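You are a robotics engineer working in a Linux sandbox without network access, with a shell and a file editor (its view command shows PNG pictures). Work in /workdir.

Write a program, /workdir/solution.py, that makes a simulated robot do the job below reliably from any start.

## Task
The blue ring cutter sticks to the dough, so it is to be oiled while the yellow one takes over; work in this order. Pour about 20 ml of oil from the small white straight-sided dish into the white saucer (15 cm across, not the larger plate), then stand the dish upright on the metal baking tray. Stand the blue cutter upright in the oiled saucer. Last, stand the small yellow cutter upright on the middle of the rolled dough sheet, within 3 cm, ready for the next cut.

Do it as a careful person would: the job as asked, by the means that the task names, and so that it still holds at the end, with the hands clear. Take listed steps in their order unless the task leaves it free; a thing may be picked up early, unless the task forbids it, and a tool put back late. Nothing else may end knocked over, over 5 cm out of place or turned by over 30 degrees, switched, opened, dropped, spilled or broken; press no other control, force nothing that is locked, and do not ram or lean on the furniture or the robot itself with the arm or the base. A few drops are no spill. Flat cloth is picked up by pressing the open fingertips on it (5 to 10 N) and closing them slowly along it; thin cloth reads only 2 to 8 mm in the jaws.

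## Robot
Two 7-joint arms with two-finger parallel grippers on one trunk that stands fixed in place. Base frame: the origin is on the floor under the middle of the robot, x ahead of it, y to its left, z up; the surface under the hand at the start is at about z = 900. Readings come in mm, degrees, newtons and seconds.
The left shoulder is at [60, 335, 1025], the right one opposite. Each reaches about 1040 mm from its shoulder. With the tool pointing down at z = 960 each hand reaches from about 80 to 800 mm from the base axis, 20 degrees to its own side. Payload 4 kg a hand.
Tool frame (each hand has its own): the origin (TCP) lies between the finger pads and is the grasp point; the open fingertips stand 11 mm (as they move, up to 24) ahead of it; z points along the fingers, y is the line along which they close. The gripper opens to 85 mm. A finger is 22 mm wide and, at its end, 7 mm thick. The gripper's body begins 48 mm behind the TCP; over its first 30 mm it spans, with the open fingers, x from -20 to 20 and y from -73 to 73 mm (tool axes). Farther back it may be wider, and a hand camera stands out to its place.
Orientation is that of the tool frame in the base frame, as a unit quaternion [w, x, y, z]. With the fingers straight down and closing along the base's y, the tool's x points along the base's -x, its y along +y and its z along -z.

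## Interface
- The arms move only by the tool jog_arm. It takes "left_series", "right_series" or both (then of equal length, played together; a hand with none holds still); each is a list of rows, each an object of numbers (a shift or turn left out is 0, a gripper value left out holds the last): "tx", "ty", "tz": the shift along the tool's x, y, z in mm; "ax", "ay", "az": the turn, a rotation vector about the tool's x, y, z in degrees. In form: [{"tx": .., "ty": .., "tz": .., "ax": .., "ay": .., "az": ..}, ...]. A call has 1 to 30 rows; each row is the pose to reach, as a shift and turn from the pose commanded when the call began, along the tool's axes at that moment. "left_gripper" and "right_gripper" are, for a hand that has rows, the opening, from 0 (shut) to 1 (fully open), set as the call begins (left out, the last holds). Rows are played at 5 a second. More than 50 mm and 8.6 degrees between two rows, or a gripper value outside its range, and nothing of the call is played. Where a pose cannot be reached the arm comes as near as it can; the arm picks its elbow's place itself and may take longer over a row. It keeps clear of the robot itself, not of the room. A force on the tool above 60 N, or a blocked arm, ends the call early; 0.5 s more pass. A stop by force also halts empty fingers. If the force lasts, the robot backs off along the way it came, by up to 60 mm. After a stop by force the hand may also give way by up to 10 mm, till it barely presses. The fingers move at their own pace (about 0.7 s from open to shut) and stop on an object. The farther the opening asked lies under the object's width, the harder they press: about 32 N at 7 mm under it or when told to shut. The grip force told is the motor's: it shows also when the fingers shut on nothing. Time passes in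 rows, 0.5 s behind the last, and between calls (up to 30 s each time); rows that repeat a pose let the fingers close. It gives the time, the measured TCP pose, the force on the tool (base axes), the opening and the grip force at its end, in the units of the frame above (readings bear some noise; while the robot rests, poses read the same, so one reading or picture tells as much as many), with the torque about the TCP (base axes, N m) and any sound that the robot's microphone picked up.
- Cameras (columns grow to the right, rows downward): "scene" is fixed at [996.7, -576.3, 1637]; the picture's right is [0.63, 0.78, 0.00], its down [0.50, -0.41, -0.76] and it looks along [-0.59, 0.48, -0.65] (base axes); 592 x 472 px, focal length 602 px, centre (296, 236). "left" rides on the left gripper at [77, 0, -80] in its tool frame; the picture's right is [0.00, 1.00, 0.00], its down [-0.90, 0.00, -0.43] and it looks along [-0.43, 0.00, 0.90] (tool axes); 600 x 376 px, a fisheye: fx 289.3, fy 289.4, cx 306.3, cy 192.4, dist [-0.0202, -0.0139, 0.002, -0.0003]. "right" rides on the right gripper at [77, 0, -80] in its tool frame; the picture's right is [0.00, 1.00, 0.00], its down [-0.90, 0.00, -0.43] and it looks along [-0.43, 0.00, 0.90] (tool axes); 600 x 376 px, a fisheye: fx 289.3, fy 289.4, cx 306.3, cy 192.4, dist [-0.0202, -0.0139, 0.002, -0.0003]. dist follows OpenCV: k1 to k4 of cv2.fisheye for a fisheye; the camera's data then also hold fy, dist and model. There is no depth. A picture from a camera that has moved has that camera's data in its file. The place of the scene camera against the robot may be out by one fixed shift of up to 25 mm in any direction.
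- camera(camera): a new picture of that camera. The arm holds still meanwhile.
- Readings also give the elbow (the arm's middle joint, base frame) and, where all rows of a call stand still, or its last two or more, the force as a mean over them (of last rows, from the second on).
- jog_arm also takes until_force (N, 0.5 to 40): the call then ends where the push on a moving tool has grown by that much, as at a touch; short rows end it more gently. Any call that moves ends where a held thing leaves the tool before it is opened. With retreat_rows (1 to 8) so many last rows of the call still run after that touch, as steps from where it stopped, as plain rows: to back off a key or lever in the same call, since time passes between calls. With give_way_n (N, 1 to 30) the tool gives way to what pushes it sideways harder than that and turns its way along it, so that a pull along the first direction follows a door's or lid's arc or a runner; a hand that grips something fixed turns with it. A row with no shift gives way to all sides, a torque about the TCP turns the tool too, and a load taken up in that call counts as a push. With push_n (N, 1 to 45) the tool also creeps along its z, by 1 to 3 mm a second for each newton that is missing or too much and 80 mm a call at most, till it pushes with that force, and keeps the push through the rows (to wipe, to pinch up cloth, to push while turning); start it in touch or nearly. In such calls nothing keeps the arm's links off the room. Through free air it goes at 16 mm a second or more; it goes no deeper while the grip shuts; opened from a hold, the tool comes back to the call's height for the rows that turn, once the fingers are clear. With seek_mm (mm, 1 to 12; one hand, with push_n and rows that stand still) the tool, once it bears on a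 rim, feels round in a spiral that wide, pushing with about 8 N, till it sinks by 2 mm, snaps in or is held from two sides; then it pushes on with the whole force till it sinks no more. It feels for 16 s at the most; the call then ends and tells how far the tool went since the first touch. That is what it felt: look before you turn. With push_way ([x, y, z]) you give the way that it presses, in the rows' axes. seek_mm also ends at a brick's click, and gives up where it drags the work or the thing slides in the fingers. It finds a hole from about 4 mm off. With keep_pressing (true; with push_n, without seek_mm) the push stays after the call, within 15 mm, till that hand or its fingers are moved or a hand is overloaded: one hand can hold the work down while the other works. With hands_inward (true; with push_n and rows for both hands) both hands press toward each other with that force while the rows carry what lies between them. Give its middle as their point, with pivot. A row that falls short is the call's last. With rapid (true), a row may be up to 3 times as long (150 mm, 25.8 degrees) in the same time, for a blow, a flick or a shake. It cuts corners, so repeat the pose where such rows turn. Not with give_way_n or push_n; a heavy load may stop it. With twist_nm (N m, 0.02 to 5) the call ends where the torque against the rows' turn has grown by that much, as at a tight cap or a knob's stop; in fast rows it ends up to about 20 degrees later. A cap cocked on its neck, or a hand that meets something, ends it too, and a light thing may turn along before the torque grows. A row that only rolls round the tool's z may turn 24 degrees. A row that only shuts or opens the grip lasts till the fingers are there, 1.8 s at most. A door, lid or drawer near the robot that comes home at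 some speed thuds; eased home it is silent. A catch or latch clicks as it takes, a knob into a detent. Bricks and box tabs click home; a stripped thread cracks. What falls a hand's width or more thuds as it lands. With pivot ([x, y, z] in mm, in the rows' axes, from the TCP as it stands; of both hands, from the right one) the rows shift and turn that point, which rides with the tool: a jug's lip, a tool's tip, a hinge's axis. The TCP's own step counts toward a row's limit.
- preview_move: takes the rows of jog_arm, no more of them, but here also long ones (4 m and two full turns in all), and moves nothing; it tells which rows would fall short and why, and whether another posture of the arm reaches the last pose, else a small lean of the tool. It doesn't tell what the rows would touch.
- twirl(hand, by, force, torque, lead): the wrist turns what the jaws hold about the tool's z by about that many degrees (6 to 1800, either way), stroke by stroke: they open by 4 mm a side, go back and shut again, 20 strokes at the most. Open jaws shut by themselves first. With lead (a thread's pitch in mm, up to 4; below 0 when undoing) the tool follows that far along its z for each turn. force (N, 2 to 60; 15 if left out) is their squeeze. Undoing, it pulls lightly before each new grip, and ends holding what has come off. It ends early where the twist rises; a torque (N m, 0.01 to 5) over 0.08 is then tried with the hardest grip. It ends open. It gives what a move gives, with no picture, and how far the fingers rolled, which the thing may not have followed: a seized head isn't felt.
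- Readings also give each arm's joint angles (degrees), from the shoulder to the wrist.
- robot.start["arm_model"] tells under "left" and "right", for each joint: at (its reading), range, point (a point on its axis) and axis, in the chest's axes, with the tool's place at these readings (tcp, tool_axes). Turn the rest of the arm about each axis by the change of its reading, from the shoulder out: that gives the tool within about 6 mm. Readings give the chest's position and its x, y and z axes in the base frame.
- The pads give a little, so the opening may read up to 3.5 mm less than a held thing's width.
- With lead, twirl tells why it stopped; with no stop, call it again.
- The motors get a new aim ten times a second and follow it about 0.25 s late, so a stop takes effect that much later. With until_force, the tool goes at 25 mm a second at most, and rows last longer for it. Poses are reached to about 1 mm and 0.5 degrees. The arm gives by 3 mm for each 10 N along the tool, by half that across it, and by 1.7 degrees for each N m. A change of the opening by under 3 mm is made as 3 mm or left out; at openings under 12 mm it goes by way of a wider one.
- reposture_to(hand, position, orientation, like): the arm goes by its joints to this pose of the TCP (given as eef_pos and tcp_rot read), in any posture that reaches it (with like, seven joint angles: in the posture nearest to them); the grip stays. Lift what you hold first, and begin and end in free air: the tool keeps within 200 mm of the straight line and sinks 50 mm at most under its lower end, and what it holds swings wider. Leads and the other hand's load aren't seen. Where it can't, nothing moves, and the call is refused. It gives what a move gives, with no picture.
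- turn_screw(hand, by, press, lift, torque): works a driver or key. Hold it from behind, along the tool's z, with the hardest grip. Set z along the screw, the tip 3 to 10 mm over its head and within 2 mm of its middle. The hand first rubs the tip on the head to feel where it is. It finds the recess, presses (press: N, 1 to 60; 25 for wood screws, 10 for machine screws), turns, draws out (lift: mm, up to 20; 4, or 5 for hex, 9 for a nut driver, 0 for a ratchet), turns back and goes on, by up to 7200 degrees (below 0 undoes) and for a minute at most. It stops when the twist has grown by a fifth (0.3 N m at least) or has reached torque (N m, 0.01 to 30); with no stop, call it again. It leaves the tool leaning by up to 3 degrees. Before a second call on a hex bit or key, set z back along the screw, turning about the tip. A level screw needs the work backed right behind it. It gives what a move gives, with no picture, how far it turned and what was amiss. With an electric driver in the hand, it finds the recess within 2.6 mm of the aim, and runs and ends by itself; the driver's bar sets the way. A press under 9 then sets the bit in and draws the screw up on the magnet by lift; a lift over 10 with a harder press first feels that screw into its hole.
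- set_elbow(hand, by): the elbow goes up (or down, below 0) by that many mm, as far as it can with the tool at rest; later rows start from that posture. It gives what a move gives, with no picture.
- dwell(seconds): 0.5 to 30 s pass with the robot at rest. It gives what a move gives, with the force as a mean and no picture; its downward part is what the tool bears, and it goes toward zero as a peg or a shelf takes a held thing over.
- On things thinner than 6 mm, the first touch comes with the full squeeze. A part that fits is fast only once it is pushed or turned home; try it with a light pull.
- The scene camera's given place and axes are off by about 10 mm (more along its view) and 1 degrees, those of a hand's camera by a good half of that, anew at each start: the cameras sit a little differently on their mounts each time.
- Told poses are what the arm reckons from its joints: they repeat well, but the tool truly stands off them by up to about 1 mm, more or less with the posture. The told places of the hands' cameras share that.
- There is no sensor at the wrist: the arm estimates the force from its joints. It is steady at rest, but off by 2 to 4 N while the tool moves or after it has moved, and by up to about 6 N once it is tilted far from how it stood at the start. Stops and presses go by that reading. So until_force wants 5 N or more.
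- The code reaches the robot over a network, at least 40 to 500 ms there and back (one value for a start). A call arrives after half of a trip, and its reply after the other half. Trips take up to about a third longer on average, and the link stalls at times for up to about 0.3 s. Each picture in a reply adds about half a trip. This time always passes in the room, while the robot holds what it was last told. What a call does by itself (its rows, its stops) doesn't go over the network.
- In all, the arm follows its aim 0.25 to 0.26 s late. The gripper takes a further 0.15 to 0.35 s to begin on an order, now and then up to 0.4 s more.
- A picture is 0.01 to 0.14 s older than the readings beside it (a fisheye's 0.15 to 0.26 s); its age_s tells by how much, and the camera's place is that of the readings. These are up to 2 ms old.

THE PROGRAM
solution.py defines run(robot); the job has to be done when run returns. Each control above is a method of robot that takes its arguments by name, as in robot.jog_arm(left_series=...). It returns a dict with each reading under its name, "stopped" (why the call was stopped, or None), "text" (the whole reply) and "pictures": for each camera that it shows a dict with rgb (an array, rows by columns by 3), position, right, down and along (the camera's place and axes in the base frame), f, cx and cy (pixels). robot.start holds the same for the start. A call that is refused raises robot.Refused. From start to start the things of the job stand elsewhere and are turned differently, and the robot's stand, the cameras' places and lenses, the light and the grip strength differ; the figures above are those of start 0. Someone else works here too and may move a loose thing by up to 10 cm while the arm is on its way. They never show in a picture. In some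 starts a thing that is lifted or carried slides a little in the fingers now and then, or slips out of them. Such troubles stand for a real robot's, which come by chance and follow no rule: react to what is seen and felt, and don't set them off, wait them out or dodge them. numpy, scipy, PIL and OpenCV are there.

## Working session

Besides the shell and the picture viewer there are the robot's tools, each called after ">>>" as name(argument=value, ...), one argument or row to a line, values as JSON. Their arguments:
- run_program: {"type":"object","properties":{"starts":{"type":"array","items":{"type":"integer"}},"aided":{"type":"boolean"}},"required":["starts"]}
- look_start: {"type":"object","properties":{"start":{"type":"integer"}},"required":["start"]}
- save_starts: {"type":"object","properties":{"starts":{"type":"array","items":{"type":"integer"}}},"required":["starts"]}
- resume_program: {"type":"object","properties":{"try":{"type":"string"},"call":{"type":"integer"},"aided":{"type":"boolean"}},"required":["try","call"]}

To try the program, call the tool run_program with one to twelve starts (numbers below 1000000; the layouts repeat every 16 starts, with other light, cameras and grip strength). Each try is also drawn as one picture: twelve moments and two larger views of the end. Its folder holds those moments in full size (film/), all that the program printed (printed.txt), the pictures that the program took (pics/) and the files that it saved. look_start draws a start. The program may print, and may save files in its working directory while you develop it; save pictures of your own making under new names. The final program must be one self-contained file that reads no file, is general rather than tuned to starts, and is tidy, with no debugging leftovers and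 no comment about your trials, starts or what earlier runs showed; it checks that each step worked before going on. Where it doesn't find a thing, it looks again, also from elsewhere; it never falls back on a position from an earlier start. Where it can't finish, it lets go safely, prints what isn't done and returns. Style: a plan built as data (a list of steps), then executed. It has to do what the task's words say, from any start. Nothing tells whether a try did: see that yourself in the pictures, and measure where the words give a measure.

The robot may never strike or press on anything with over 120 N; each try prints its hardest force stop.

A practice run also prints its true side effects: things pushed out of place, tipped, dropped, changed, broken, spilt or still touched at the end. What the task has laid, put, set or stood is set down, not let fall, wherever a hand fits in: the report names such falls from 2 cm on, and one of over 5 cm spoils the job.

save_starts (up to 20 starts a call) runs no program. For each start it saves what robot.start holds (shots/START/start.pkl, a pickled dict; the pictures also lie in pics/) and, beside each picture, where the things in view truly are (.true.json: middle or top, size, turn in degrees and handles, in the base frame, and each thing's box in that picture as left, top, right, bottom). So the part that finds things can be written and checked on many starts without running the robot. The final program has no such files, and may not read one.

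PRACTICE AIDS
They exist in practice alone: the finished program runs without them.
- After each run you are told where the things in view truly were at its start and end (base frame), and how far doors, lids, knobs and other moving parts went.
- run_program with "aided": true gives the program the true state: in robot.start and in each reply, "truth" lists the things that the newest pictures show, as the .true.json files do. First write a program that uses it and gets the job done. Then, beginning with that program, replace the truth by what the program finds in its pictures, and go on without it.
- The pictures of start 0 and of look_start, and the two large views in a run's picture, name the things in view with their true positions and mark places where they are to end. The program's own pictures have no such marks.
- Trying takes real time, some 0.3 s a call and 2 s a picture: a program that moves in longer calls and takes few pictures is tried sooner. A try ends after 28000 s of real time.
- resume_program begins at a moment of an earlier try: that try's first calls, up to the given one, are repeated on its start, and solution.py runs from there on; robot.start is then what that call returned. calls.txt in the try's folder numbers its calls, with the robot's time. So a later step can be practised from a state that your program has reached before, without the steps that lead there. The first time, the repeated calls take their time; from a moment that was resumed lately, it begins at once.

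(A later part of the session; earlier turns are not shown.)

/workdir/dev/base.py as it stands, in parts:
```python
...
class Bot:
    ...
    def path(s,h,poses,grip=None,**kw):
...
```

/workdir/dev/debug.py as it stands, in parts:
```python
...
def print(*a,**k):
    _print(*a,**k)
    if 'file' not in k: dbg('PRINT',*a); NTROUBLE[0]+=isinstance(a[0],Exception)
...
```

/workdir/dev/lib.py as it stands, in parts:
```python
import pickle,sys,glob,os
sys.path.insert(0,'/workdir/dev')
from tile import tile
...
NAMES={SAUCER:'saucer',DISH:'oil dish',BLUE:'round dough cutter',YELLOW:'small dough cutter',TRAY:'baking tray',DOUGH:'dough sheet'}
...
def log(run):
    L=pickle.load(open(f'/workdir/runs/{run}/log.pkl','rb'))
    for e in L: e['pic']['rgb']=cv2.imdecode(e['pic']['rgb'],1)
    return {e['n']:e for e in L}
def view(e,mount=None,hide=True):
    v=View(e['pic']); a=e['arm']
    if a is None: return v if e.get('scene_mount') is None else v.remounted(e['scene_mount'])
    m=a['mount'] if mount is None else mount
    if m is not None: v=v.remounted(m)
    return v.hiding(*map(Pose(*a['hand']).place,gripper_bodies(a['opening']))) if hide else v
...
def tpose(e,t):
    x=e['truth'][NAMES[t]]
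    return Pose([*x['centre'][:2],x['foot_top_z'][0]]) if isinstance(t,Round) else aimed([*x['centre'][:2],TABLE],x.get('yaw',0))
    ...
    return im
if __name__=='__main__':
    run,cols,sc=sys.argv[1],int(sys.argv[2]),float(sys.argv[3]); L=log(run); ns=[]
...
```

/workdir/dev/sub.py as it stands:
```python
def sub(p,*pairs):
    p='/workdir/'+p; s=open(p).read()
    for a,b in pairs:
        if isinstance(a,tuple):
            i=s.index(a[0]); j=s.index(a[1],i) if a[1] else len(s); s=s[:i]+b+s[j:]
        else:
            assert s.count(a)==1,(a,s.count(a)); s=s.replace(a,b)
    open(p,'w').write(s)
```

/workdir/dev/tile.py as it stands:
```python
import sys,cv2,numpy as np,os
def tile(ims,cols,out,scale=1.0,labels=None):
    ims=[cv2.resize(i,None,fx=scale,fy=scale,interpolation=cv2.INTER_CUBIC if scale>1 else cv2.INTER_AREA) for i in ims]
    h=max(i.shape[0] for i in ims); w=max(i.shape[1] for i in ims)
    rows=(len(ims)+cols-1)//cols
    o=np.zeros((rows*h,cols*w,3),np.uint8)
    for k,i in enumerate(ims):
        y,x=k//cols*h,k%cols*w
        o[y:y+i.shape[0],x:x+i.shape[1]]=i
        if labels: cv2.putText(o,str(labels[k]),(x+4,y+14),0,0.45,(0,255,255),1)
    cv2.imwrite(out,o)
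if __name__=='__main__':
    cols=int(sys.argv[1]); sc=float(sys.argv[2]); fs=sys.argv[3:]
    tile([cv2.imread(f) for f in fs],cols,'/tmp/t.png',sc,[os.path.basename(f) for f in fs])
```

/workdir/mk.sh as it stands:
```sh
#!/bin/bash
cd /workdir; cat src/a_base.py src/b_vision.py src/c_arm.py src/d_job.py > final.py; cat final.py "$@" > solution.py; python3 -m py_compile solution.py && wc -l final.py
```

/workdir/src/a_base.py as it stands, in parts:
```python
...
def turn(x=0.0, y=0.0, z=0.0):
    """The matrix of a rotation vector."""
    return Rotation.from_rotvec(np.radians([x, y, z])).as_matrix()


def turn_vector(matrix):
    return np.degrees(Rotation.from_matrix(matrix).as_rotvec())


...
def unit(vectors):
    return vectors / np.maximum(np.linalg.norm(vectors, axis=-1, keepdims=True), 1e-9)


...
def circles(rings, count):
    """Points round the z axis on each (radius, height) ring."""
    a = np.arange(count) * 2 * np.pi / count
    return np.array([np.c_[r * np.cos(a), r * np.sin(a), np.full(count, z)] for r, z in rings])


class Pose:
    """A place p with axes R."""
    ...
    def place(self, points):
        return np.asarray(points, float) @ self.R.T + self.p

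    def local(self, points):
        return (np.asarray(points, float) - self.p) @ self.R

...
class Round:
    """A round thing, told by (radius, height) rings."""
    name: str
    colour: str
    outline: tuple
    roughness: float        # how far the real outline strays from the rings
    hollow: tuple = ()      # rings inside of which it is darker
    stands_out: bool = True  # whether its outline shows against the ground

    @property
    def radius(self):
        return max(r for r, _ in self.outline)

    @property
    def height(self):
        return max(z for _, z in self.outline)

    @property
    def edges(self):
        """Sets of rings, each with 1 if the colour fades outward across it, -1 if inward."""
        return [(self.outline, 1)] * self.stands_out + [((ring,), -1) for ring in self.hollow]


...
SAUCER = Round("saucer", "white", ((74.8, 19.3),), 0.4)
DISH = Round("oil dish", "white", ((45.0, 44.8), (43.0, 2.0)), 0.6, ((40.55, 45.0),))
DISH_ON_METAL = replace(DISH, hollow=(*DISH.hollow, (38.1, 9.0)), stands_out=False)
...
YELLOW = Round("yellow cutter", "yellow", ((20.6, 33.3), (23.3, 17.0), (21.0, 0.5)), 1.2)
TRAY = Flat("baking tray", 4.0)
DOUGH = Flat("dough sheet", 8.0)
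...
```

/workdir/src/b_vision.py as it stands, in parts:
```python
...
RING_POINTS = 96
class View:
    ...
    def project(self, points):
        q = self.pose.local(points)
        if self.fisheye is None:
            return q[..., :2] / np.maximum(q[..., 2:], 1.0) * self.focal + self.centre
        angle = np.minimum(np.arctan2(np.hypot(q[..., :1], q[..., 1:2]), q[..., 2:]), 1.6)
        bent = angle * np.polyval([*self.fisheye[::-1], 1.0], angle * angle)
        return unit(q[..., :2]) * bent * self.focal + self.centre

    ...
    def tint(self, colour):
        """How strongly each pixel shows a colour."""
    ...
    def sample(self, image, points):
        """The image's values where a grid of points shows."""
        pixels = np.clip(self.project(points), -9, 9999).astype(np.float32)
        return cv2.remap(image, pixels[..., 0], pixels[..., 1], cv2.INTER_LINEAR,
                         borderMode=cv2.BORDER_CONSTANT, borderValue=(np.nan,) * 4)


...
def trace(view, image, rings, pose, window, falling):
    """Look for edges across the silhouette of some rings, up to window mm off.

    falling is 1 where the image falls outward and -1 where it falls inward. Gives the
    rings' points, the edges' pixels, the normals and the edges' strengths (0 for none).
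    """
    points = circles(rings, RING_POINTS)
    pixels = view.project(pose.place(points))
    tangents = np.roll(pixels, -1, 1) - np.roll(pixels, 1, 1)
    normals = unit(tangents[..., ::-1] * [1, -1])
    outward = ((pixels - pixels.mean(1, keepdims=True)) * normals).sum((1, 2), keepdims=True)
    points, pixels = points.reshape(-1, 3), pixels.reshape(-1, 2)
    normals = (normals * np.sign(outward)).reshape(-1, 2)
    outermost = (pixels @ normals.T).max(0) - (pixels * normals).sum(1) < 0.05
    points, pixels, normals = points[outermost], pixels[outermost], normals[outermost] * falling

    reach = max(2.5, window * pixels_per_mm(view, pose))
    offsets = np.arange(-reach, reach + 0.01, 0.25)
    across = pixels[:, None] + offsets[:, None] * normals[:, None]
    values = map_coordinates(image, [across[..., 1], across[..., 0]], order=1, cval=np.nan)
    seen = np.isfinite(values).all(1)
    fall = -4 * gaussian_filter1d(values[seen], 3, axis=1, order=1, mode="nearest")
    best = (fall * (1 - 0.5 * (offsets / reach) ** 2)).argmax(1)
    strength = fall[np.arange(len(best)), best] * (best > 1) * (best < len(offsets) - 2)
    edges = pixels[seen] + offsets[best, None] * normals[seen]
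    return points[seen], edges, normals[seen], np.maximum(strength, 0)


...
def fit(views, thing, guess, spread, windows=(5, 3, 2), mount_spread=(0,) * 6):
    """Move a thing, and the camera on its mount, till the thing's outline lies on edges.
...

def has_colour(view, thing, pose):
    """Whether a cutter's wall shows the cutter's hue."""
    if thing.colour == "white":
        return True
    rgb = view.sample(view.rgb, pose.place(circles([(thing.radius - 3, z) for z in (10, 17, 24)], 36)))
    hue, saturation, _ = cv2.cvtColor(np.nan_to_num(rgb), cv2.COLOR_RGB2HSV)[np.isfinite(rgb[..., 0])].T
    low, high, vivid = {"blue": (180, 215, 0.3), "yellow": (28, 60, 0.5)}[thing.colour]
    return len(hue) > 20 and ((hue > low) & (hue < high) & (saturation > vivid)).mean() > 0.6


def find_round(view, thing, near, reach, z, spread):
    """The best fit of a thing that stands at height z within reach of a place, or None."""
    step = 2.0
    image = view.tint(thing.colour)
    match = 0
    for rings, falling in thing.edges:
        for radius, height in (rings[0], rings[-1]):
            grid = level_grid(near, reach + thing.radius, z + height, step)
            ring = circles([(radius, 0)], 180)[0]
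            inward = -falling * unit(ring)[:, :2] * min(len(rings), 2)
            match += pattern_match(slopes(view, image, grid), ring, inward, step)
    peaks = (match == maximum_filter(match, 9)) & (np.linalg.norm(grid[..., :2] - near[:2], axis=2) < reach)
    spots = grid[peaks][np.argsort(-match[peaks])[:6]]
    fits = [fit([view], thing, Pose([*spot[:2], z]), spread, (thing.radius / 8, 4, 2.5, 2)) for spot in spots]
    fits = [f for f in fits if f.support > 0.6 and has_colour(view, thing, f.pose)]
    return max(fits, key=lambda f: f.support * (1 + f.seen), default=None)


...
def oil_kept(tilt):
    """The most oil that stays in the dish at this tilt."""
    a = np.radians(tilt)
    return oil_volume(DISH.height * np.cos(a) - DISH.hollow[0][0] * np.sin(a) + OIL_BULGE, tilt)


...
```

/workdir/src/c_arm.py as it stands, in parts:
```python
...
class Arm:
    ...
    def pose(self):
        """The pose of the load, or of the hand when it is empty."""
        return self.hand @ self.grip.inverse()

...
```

View /tmp/t.png

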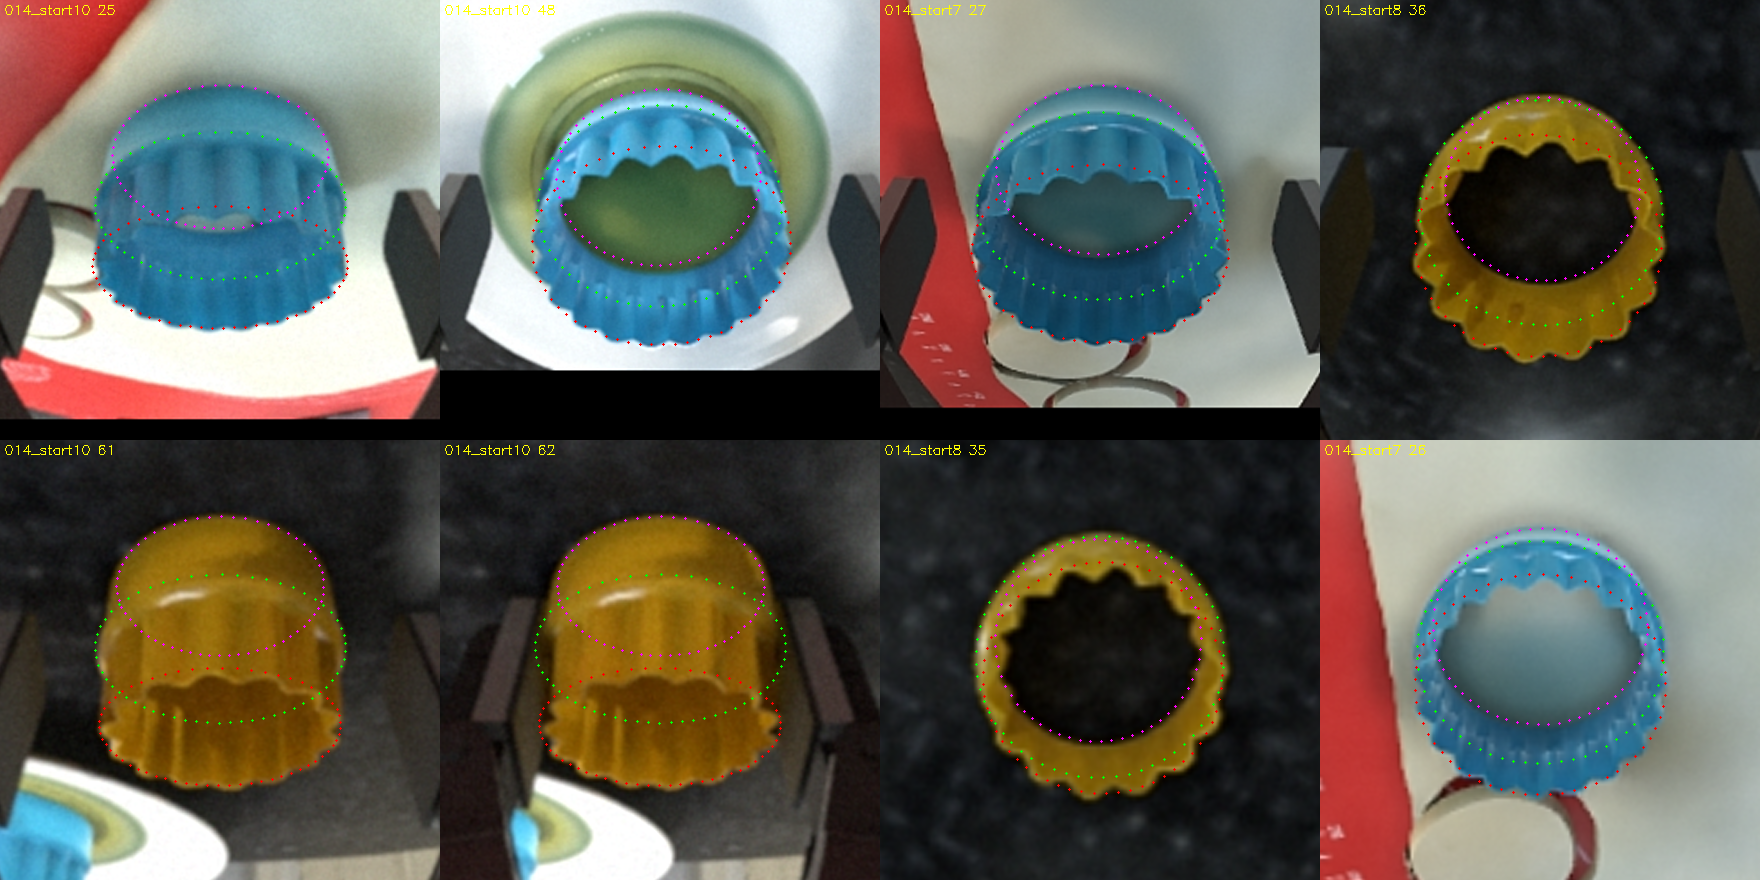

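```bash
cd /workdir; python3 - <<'E'
import sys; sys.path.insert(0,'dev')
from sub import sub
sub('src/a_base.py',
("    hollow: tuple = ()      # rings inside of which it is darker\n","    hollows: tuple = ()     # sets of rings, seen through which its colour is weaker\n"),
("[((ring,), -1) for ring in self.hollow]","[(rings, -1) for rings in self.hollows]"),
(("DISH = Round(","TRAY = Flat"),'''DISH_MOUTH, DISH_BOTTOM = (40.55, 45.0), (38.1, 9.0)
DISH = Round("oil dish", "white", ((45.0, 44.8), (43.0, 2.0)), 0.6, ((DISH_MOUTH,),))
DISH_ON_METAL = replace(DISH, hollows=((DISH_MOUTH,), (DISH_MOUTH, DISH_BOTTOM)), stands_out=False)
BLUE = Round("blue cutter", "blue", ((27.9, 33.4), (29.9, 17.0), (28.0, 0.5)), 1.2,
             (((26.5, 33.4), (28.0, 0.5)),))
YELLOW = Round("yellow cutter", "yellow", ((20.6, 33.3), (23.3, 17.0), (21.0, 0.5)), 1.2,
               (((19.3, 33.3), (21.0, 0.5)),))
'''))
sub('src/b_vision.py',
("DISH.hollow[0][0]","DISH_MOUTH[0]"),
(('    """Look for edges across the silhouette','    reach = max(2.5'),'''    """Look for edges, up to window mm off, round some rings or round what shows through them.

    falling is 1 for the first, where the image falls outward, and -1 for the second. Gives
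    the rings' points, the edges' pixels, the normals and the edges' strengths (0 for none).
    """
    points = circles(rings, RING_POINTS)
    pixels = view.project(pose.place(points))
    tangents = np.roll(pixels, -1, 1) - np.roll(pixels, 1, 1)
    normals = unit(tangents[..., ::-1] * [1, -1])
    outward = ((pixels - pixels.mean(1, keepdims=True)) * normals).sum((1, 2), keepdims=True)
    points, pixels = points.reshape(-1, 3), pixels.reshape(-1, 2)
    normals = (normals * np.sign(outward)).reshape(-1, 2)
    beyond = pixels @ normals.T - (pixels * normals).sum(1)     # of each point, past each tangent
    bounding = beyond.max(0 if falling == 1 else 1) < 0.05
    points, pixels, normals = points[bounding], pixels[bounding], normals[bounding] * falling

'''),
(('def has_colour','def find_round'),'''def has_colour(view, thing, pose):
    """Whether a cutter's wall shows the cutter's hue nearly all round."""
    if thing.colour == "white":
        return True
    wall = [(r - inset, z) for r, z in thing.outline[:2] for inset in (0.5, 1.5, 3)]
    rgb = view.sample(view.rgb, pose.place(circles(wall, 36)))
    hue, saturation, _ = np.moveaxis(cv2.cvtColor(np.nan_to_num(rgb), cv2.COLOR_RGB2HSV), 2, 0)
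    low, high, vivid = {"blue": (175, 215, 0.25), "yellow": (28, 60, 0.45)}[thing.colour]
    coloured = ((hue > low) & (hue < high) & (saturation > vivid)).any(0)
    seen = np.isfinite(rgb).all((0, 2))
    return seen.sum() > 10 and coloured[seen].mean() > 0.75


'''))
E
cat > dev/t_cutter.py <<'E'
import sys,time; sys.path.insert(0,'/workdir/dev')
from lib import *
def cases(th,runs):
    out=[]
    for run in runs:
        for n,e in log(run).items():
            a=e['arm']; x=e['truth'].get(NAMES[th])
            if not a or a['mount'] is None or not x or x['tilt']>0: continue
            v=view(e); t=tpose(e,th); q=v.project(t.place([0,0,17]))
            if np.linalg.norm(v.pose.p-t.p)>240 or not(120<q[0]<480 and 50<q[1]<290): continue
            if a['load'] and a['load']!=th.name: continue
            out.append((run,n,e,v,t))
    return out
def resid(v,th,pose):
    o={}
    for rings,fl in th.edges:
        pts,ed,nr,st=trace(v,v.tint(th.colour),rings,pose,2.5,fl)
        px=v.project(pose.place(pts)); rad=unit(pts*[1,1,0]); rate=((v.project(pose.place(pts+rad))-px)*nr).sum(1)
        d=((ed-px)*nr).sum(1)/rate
        for r,z in rings:
            k=(pts[:,2]==z)&(st>6)
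            if k.sum()>8: o[(fl,z)]=np.clip(d[k],-2,2).mean()
    return o
if __name__=='__main__':
  for th in (BLUE,YELLOW):
    C=cases(th,sys.argv[1:]); print(th.name,len(C))
    seen=set(); D=[]
    for c in C:
        key=(c[0],tuple(np.round(c[3].pose.local(c[4].p)/15)),c[2]['arm']['opening']//10)
        if key not in seen: seen.add(key); D.append(c)
    for it in range(4):
        R={}
        for run,n,e,v,t in D:
            f=fit([v],th,t,(5,5,1.0,0,0),(5,3,2))
            for k,d in resid(v,th,f.pose).items(): R.setdefault(k,[]).append(d)
        if it==3: print({k:(len(d),np.round(np.median(d),2),np.round(np.std(d),2)) for k,d in R.items()})
        adj=lambda rings,fl:tuple((round(float(r+np.median(R.get((fl,z),[0]))),2),z) for r,z in rings)
        th2=replace(th,outline=adj(th.outline,1),hollows=(adj(th.hollows[0],-1),)); NAMES[th2]=NAMES[th]; th=th2
    print(th)
    for run,n,e,v,t in D:
        R=turn(z=Pose(*e['arm']['hand']).yaw); t.R=R
        o=[]
        for look in (th,replace(th,hollows=())):
            f=fit([v],look,t,(5,5,5,6,10),(8,4,2.5,2)); o.append('%s %s %.2f'%(np.round(t.local(f.pose.p),1),np.round(turn_vector(R.T@f.pose.R)[:2],1),f.support))
        print(run,n,e['arm']['load'],'dist %.0f'%np.linalg.norm(v.pose.p-t.p),'slant %.0f'%np.degrees(np.arccos(unit(v.pose.p-t.p)[2])),o,has_colour(v,th,f.pose))
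E
python3 dev/t_cutter.py 014_start{1,7,8,10}
```

```text
blue cutter 86
{(1, 33.4): (26, np.float64(-0.01), np.float64(0.25)), (1, 17.0): (22, np.float64(0.05), np.float64(0.15)), (-1, 33.4): (16, np.float64(0.11), np.float64(0.19)), (-1, 0.5): (25, np.float64(0.01), np.float64(0.62)), (1, 0.5): (16, np.float64(0.1), np.float64(0.14))}
Round(name='blue cutter', colour='blue', outline=((27.66, 33.4), (30.49, 17.0), (28.82, 0.5)), roughness=1.2, hollows=(((25.89, 33.4), (28.8, 0.5)),), stands_out=True)
014_start1 26 None dist 197 slant 15 ['[ 1.4 -1.5 -1.1] [-0.   0.8] 0.99', '[ 1.9 -1.2 -1.4] [ 0.9 -1.2] 1.00'] True
014_start1 27 None dist 134 slant 22 ['[ 2.1 -1.9 -0.8] [-0.4  0.9] 0.95', '[ 2.6 -2.3 -0.9] [-1.6 -2. ] 1.00'] True
014_start1 32 None dist 202 slant 1 ['[ 0.2 -1.7 -2.3] [0.1 1.3] 1.00', '[ 0.6 -1.9  0.3] [-0.7 -0.6] 1.00'] True
014_start1 33 None dist 208 slant 1 ['[ 0.2 -1.8 -2.4] [0.  1.4] 1.00', '[ 0.5 -1.9  0.1] [-0.7  0.4] 1.00'] True
014_start1 43 None dist 189 slant 25 ['[ 0.4 -1.8 -0.6] [-0.4  0.3] 1.00', '[ 0.7 -1.8 -0.6] [-0.3 -0. ] 1.00'] True
014_start1 44 None dist 129 slant 39 ['[ 0.3 -1.6 -1. ] [-0.   0.9] 1.00', '[ 1.2 -1.7 -0.8] [-0.4 -1.9] 1.00'] True
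014_start1 45 blue cutter dist 130 slant 39 ['[ 0.8 -1.6 -0.9] [-0.2  0.7] 1.00', '[ 1.8 -1.6 -0.5] [-0.  -2.4] 1.00'] True
014_start1 60 None dist 188 slant 25 ['[ 0.7 -1.7 -0.5] [-0.2  0.2] 1.00', '[ 1.3 -1.7 -0.7] [ 0.1 -2.3] 1.00'] True
014_start1 62 blue cutter dist 131 slant 38 ['[ 0.7 -1.6 -0.9] [-0.3  0.8] 1.00', '[ 2.  -1.5 -0.2] [ 0.8 -3.2] 1.00'] True
014_start7 26 None dist 198 slant 25 ['[ 3.2 -0.9 -0. ] [0.  0.1] 1.00', '[ 3.4 -0.8 -0.2] [ 0.1 -1.4] 1.00'] True
014_start7 27 None dist 143 slant 38 ['[ 3.5 -1.  -0.5] [0.3 0.7] 0.92', '[ 3.2 -0.7 -0.6] [1.2 1.8] 1.00'] True
014_start7 32 None dist 214 slant 1 ['[ 2.  -0.6 -0.7] [-1.1  0.2] 1.00', '[ 2.3 -0.3  0.1] [-0.  -0.9] 1.00'] True
014_start7 33 None dist 220 slant 1 ['[ 2.1 -0.4 -0.7] [-1.1 -0.8] 1.00', '[ 2.1 -0.2  0. ] [-0.  -0.6] 1.00'] True
014_start7 38 None dist 222 slant 1 ['[ 1.8 -0.6 -1.2] [-0.3  0.8] 1.00', '[ 2.2 -0.5 -0.1] [-0.2 -0.9] 1.00'] True
014_start7 51 blue cutter dist 143 slant 37 ['[ 1.8 -1.9 -0.3] [-0.   1.4] 1.00', '[ 2.6 -1.8 -0.2] [ 0.3 -1.2] 1.00'] True
014_start7 95 None dist 203 slant 25 ['[ 2.2 -0.9 -0.2] [-0.1  0.6] 1.00', '[ 2.7 -1.1 -0.4] [-0.3 -2. ] 1.00'] True
014_start8 26 None dist 197 slant 17 ['[-0.2 -0.3 -0.6] [0.2 0.8] 1.00', '[-0.5  0.1 -0.1] [1.2 2.1] 1.00'] True
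014_start8 27 None dist 136 slant 27 ['[ 0.7 -0.2 -0.1] [-0.1  0.4] 0.94', '[ 1.1 -0.  -0. ] [ 0.5 -1.7] 1.00'] True
014_start8 28 blue cutter dist 137 slant 27 ['[ 0.9 -0.2  0.4] [0.  0.6] 0.81', '[ 1.3 -0.1  0.4] [ 0.5 -1.5] 1.00'] True
014_start8 32 None dist 210 slant 3 ['[-1.2 -0.2 -1.4] [-0.8  3. ] 1.00', '[ 0.2 -0.   1.6] [-0.5 -1.9] 1.00'] True
014_start10 24 None dist 185 slant 32 ['[ 0.2  0.2 -0.3] [0.6 0.6] 0.98', '[ 0.1  0.1 -0.4] [0.3 1.4] 1.00'] True
014_start10 25 None dist 135 slant 50 ['[ 1.4 -0.2 -0.4] [0.8 0.6] 0.94', '[ 1.3 -0.2 -0.5] [0.7 0.6] 1.00'] True
014_start10 30 None dist 213 slant 2 ['[-0.1  1.1 -2.4] [0.4 2.7] 1.00', '[ 0.6  0.6 -0.6] [-1.1  0.1] 1.00'] True
014_start10 34 None dist 219 slant 2 ['[-0.3  1.  -2.7] [1.4 2.6] 1.00', '[ 0.4  0.6 -0.3] [0.1 0.6] 1.00'] True
014_start10 38 None dist 223 slant 2 ['[-0.2  1.2 -2.5] [1.2 2.8] 1.00', '[ 0.6  0.9 -0.2] [ 0.4 -0.2] 1.00'] True
014_start10 47 None dist 193 slant 19 ['[3.1 0.4 0.7] [-0.3 -0.9] 1.00', '[3.6 0.2 0.5] [-1.2 -2.8] 1.00'] True
014_start10 53 None dist 199 slant 2 ['[ 1.5  0.9 -1.4] [2.1 0.2] 1.00', '[1.4 0.  1.1] [-1.1  0.3] 1.00'] True
yellow cutter 11
{(1, 33.3): (7, np.float64(0.02), np.float64(0.09)), (1, 17.0): (4, np.float64(0.03), np.float64(0.11)), (1, 0.5): (7, np.float64(0.06), np.float64(0.05)), (-1, 33.3): (5, np.float64(-0.01), np.float64(0.21)), (-1, 0.5): (5, np.float64(0.02), np.float64(0.15))}
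Round(name='yellow cutter', colour='yellow', outline=((20.69, 33.3), (23.52, 17.0), (22.29, 0.5)), roughness=1.2, hollows=(((18.5, 33.3), (21.23, 0.5)),), stands_out=True)
014_start8 35 None dist 210 slant 12 ['[ 0.4 -0.5  0.5] [-0.1  0.2] 1.00', '[ 0.6 -0.2  0.3] [ 0.5 -0.4] 1.00'] True
014_start8 36 None dist 140 slant 19 ['[ 0.9 -0.7  0.2] [-0.3  0.5] 1.00', '[ 1.1 -0.7 -0.1] [-0.6 -0.8] 1.00'] True
014_start8 37 yellow cutter dist 140 slant 19 ['[ 1.6 -0.5  0.6] [-0.1  0.6] 1.00', '[ 1.7 -0.6 -0.4] [-1.4 -1.3] 1.00'] True
014_start10 47 None dist 215 slant 29 ['[ 1.2 -0.4 -0.9] [-0.8 -0.2] 1.00', '[ 1.2 -0.4 -0.9] [-1.  -0.1] 1.00'] True
014_start10 56 None dist 195 slant 32 ['[-0.   0.1  0.1] [ 0.1 -0.1] 1.00', '[-0. -0.  0.] [-0.3 -0.4] 1.00'] True
014_start10 61 None dist 134 slant 49 ['[-0.4 -0.5 -0.2] [-0.1  2.2] 1.00', '[-0.4 -0.5 -0.2] [-0.1  2.2] 1.00'] True
014_start10 62 yellow cutter dist 134 slant 49 ['[ 0.3 -1.5  0.2] [0.1 1.3] 0.99', '[ 0.3 -1.5  0.2] [0.1 1.3] 1.00'] True
```

```bash
cd /workdir; ls; wc -l src/*.py dev/*.py; cat mk.sh; cat src/a_base.py
```

```text
__pycache__
dev
final.py
mk.sh
mont.py
pics
runs
shots
solution.py
src
start0
summ.py
   147 src/a_base.py
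   320 src/b_vision.py
   200 src/c_arm.py
   559 src/d_job.py
    59 dev/base.py
    30 dev/cam.py
    50 dev/cav.py
    68 dev/debug.py
    19 dev/e1.py
    41 dev/e2.py
    23 dev/e3.py
    25 dev/e4.py
    54 dev/e5.py
    52 dev/e6.py
    26 dev/exp_prev.py
    54 dev/fit.py
    35 dev/inhand.py
    45 dev/lev.py
    30 dev/lib.py
     9 dev/plot.py
    23 dev/prof.py
    34 dev/shapes.py
    10 dev/show.py
     8 dev/sub.py
    45 dev/t_cutter.py
    11 dev/t_oil.py
    23 dev/t_puddle.py
    14 dev/t_scene.py
    13 dev/t_tray.py
    14 dev/tile.py
    23 dev/tilt.py
    14 dev/vols.py
  2078 total
#!/bin/bash
cd /workdir; cat src/a_base.py src/b_vision.py src/c_arm.py src/d_job.py > final.py; cat final.py "$@" > solution.py; python3 -m py_compile solution.py && wc -l final.py
"""Oil a saucer from a dish, then stand the dish and two dough cutters in their places.

Lengths are in mm, angles in degrees, volumes in ml, and places in the robot's base frame.
A hand's frame is its tool frame with y and z reversed, so that z is up when the fingers
point down; its x is the camera's side. A thing's frame lies in the middle of its foot.
"""
import copy
import itertools
from dataclasses import dataclass, replace

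import cv2
import numpy as np
from scipy.ndimage import gaussian_filter1d, map_coordinates, maximum_filter
from scipy.optimize import brentq
from scipy.spatial.transform import Rotation


class Trouble(Exception):
    """An action did not work out; it may be tried again."""


# ------------------------------------------------------------------------------ geometry

UP = np.array([0.0, 0.0, 1.0])
FLIP = np.diag([1.0, -1.0, -1.0])


def turn(x=0.0, y=0.0, z=0.0):
    """The matrix of a rotation vector."""
    return Rotation.from_rotvec(np.radians([x, y, z])).as_matrix()


def turn_vector(matrix):
    return np.degrees(Rotation.from_matrix(matrix).as_rotvec())


def wrap(angle):
    return (angle + 180) % 360 - 180


def unit(vectors):
    return vectors / np.maximum(np.linalg.norm(vectors, axis=-1, keepdims=True), 1e-9)


def apart(a, b):
    """The distance of two places, seen from above."""
    return float(np.hypot(a[0] - b[0], a[1] - b[1]))


def circles(rings, count):
    """Points round the z axis on each (radius, height) ring."""
    a = np.arange(count) * 2 * np.pi / count
    return np.array([np.c_[r * np.cos(a), r * np.sin(a), np.full(count, z)] for r, z in rings])


class Pose:
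    """A place p with axes R."""

    def __init__(self, p=(0, 0, 0), R=np.eye(3)):
        self.p, self.R = np.array(p, float), R

    def __matmul__(self, other):
        return Pose(self.place(other.p), self.R @ other.R)

    def place(self, points):
        return np.asarray(points, float) @ self.R.T + self.p

    def local(self, points):
        return (np.asarray(points, float) - self.p) @ self.R

    def inverse(self):
        return Pose(self.local([0, 0, 0]), self.R.T)

    def at_height(self, z):
        return Pose([*self.p[:2], z], self.R)

    def gap_to(self, other):
        """The distance and the angle to another pose."""
        return np.linalg.norm(other.p - self.p), np.linalg.norm(turn_vector(self.R.T @ other.R))

    @property
    def tilt(self):
        return float(np.degrees(np.arccos(np.clip(self.R[2, 2], -1, 1))))

    @property
    def yaw(self):
        R = self.R
        return float(np.degrees(np.arctan2(R[1, 0] - R[0, 1], R[0, 0] + R[1, 1])))


def aimed(p, yaw, lean=0.0, roll=0.0):
    """A pose whose x heads along yaw; lean swings the fingers toward the camera's side."""
    return Pose(p, turn(z=yaw) @ turn(x=roll) @ turn(y=-lean))


# -------------------------------------------------------------------------------- things

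TABLE = 900.0
WORKSPACE = np.array([400.0, -50.0, TABLE]), 700.0      # middle and radius of the area searched


@dataclass(frozen=True)
class Round:
    """A round thing, told by (radius, height) rings."""
    name: str
    colour: str
    outline: tuple
    roughness: float        # how far the real outline strays from the rings
    hollows: tuple = ()     # sets of rings, seen through which its colour is weaker
    stands_out: bool = True  # whether its outline shows against the ground

    @property
    def radius(self):
        return max(r for r, _ in self.outline)

    @property
    def height(self):
        return max(z for _, z in self.outline)

    @property
    def edges(self):
        """Sets of rings, each with 1 if the colour fades outward across it, -1 if inward."""
        return [(self.outline, 1)] * self.stands_out + [(rings, -1) for rings in self.hollows]


@dataclass(frozen=True)
class Flat:
    """A flat thing that others are stood on."""
    name: str
    top: float              # height of the face that bears them


SAUCER = Round("saucer", "white", ((74.8, 19.3),), 0.4)
DISH_MOUTH, DISH_BOTTOM = (40.55, 45.0), (38.1, 9.0)
DISH = Round("oil dish", "white", ((45.0, 44.8), (43.0, 2.0)), 0.6, ((DISH_MOUTH,),))
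DISH_ON_METAL = replace(DISH, hollows=((DISH_MOUTH,), (DISH_MOUTH, DISH_BOTTOM)), stands_out=False)
BLUE = Round("blue cutter", "blue", ((27.9, 33.4), (29.9, 17.0), (28.0, 0.5)), 1.2,
             (((26.5, 33.4), (28.0, 0.5)),))
YELLOW = Round("yellow cutter", "yellow", ((20.6, 33.3), (23.3, 17.0), (21.0, 0.5)), 1.2,
               (((19.3, 33.3), (21.0, 0.5)),))
TRAY = Flat("baking tray", 4.0)
DOUGH = Flat("dough sheet", 8.0)

SAUCER_FLOOR = 6.5
TRAY_HALF, TRAY_RIM = np.array([195.0, 135.0]), 18.0
DISH_FLOOR, DISH_BORE = 7.4, 38.1               # the dish's hollow: its floor's height, its radius
DISH_LIP = np.array([0.0, -45.0, 46.0])
```

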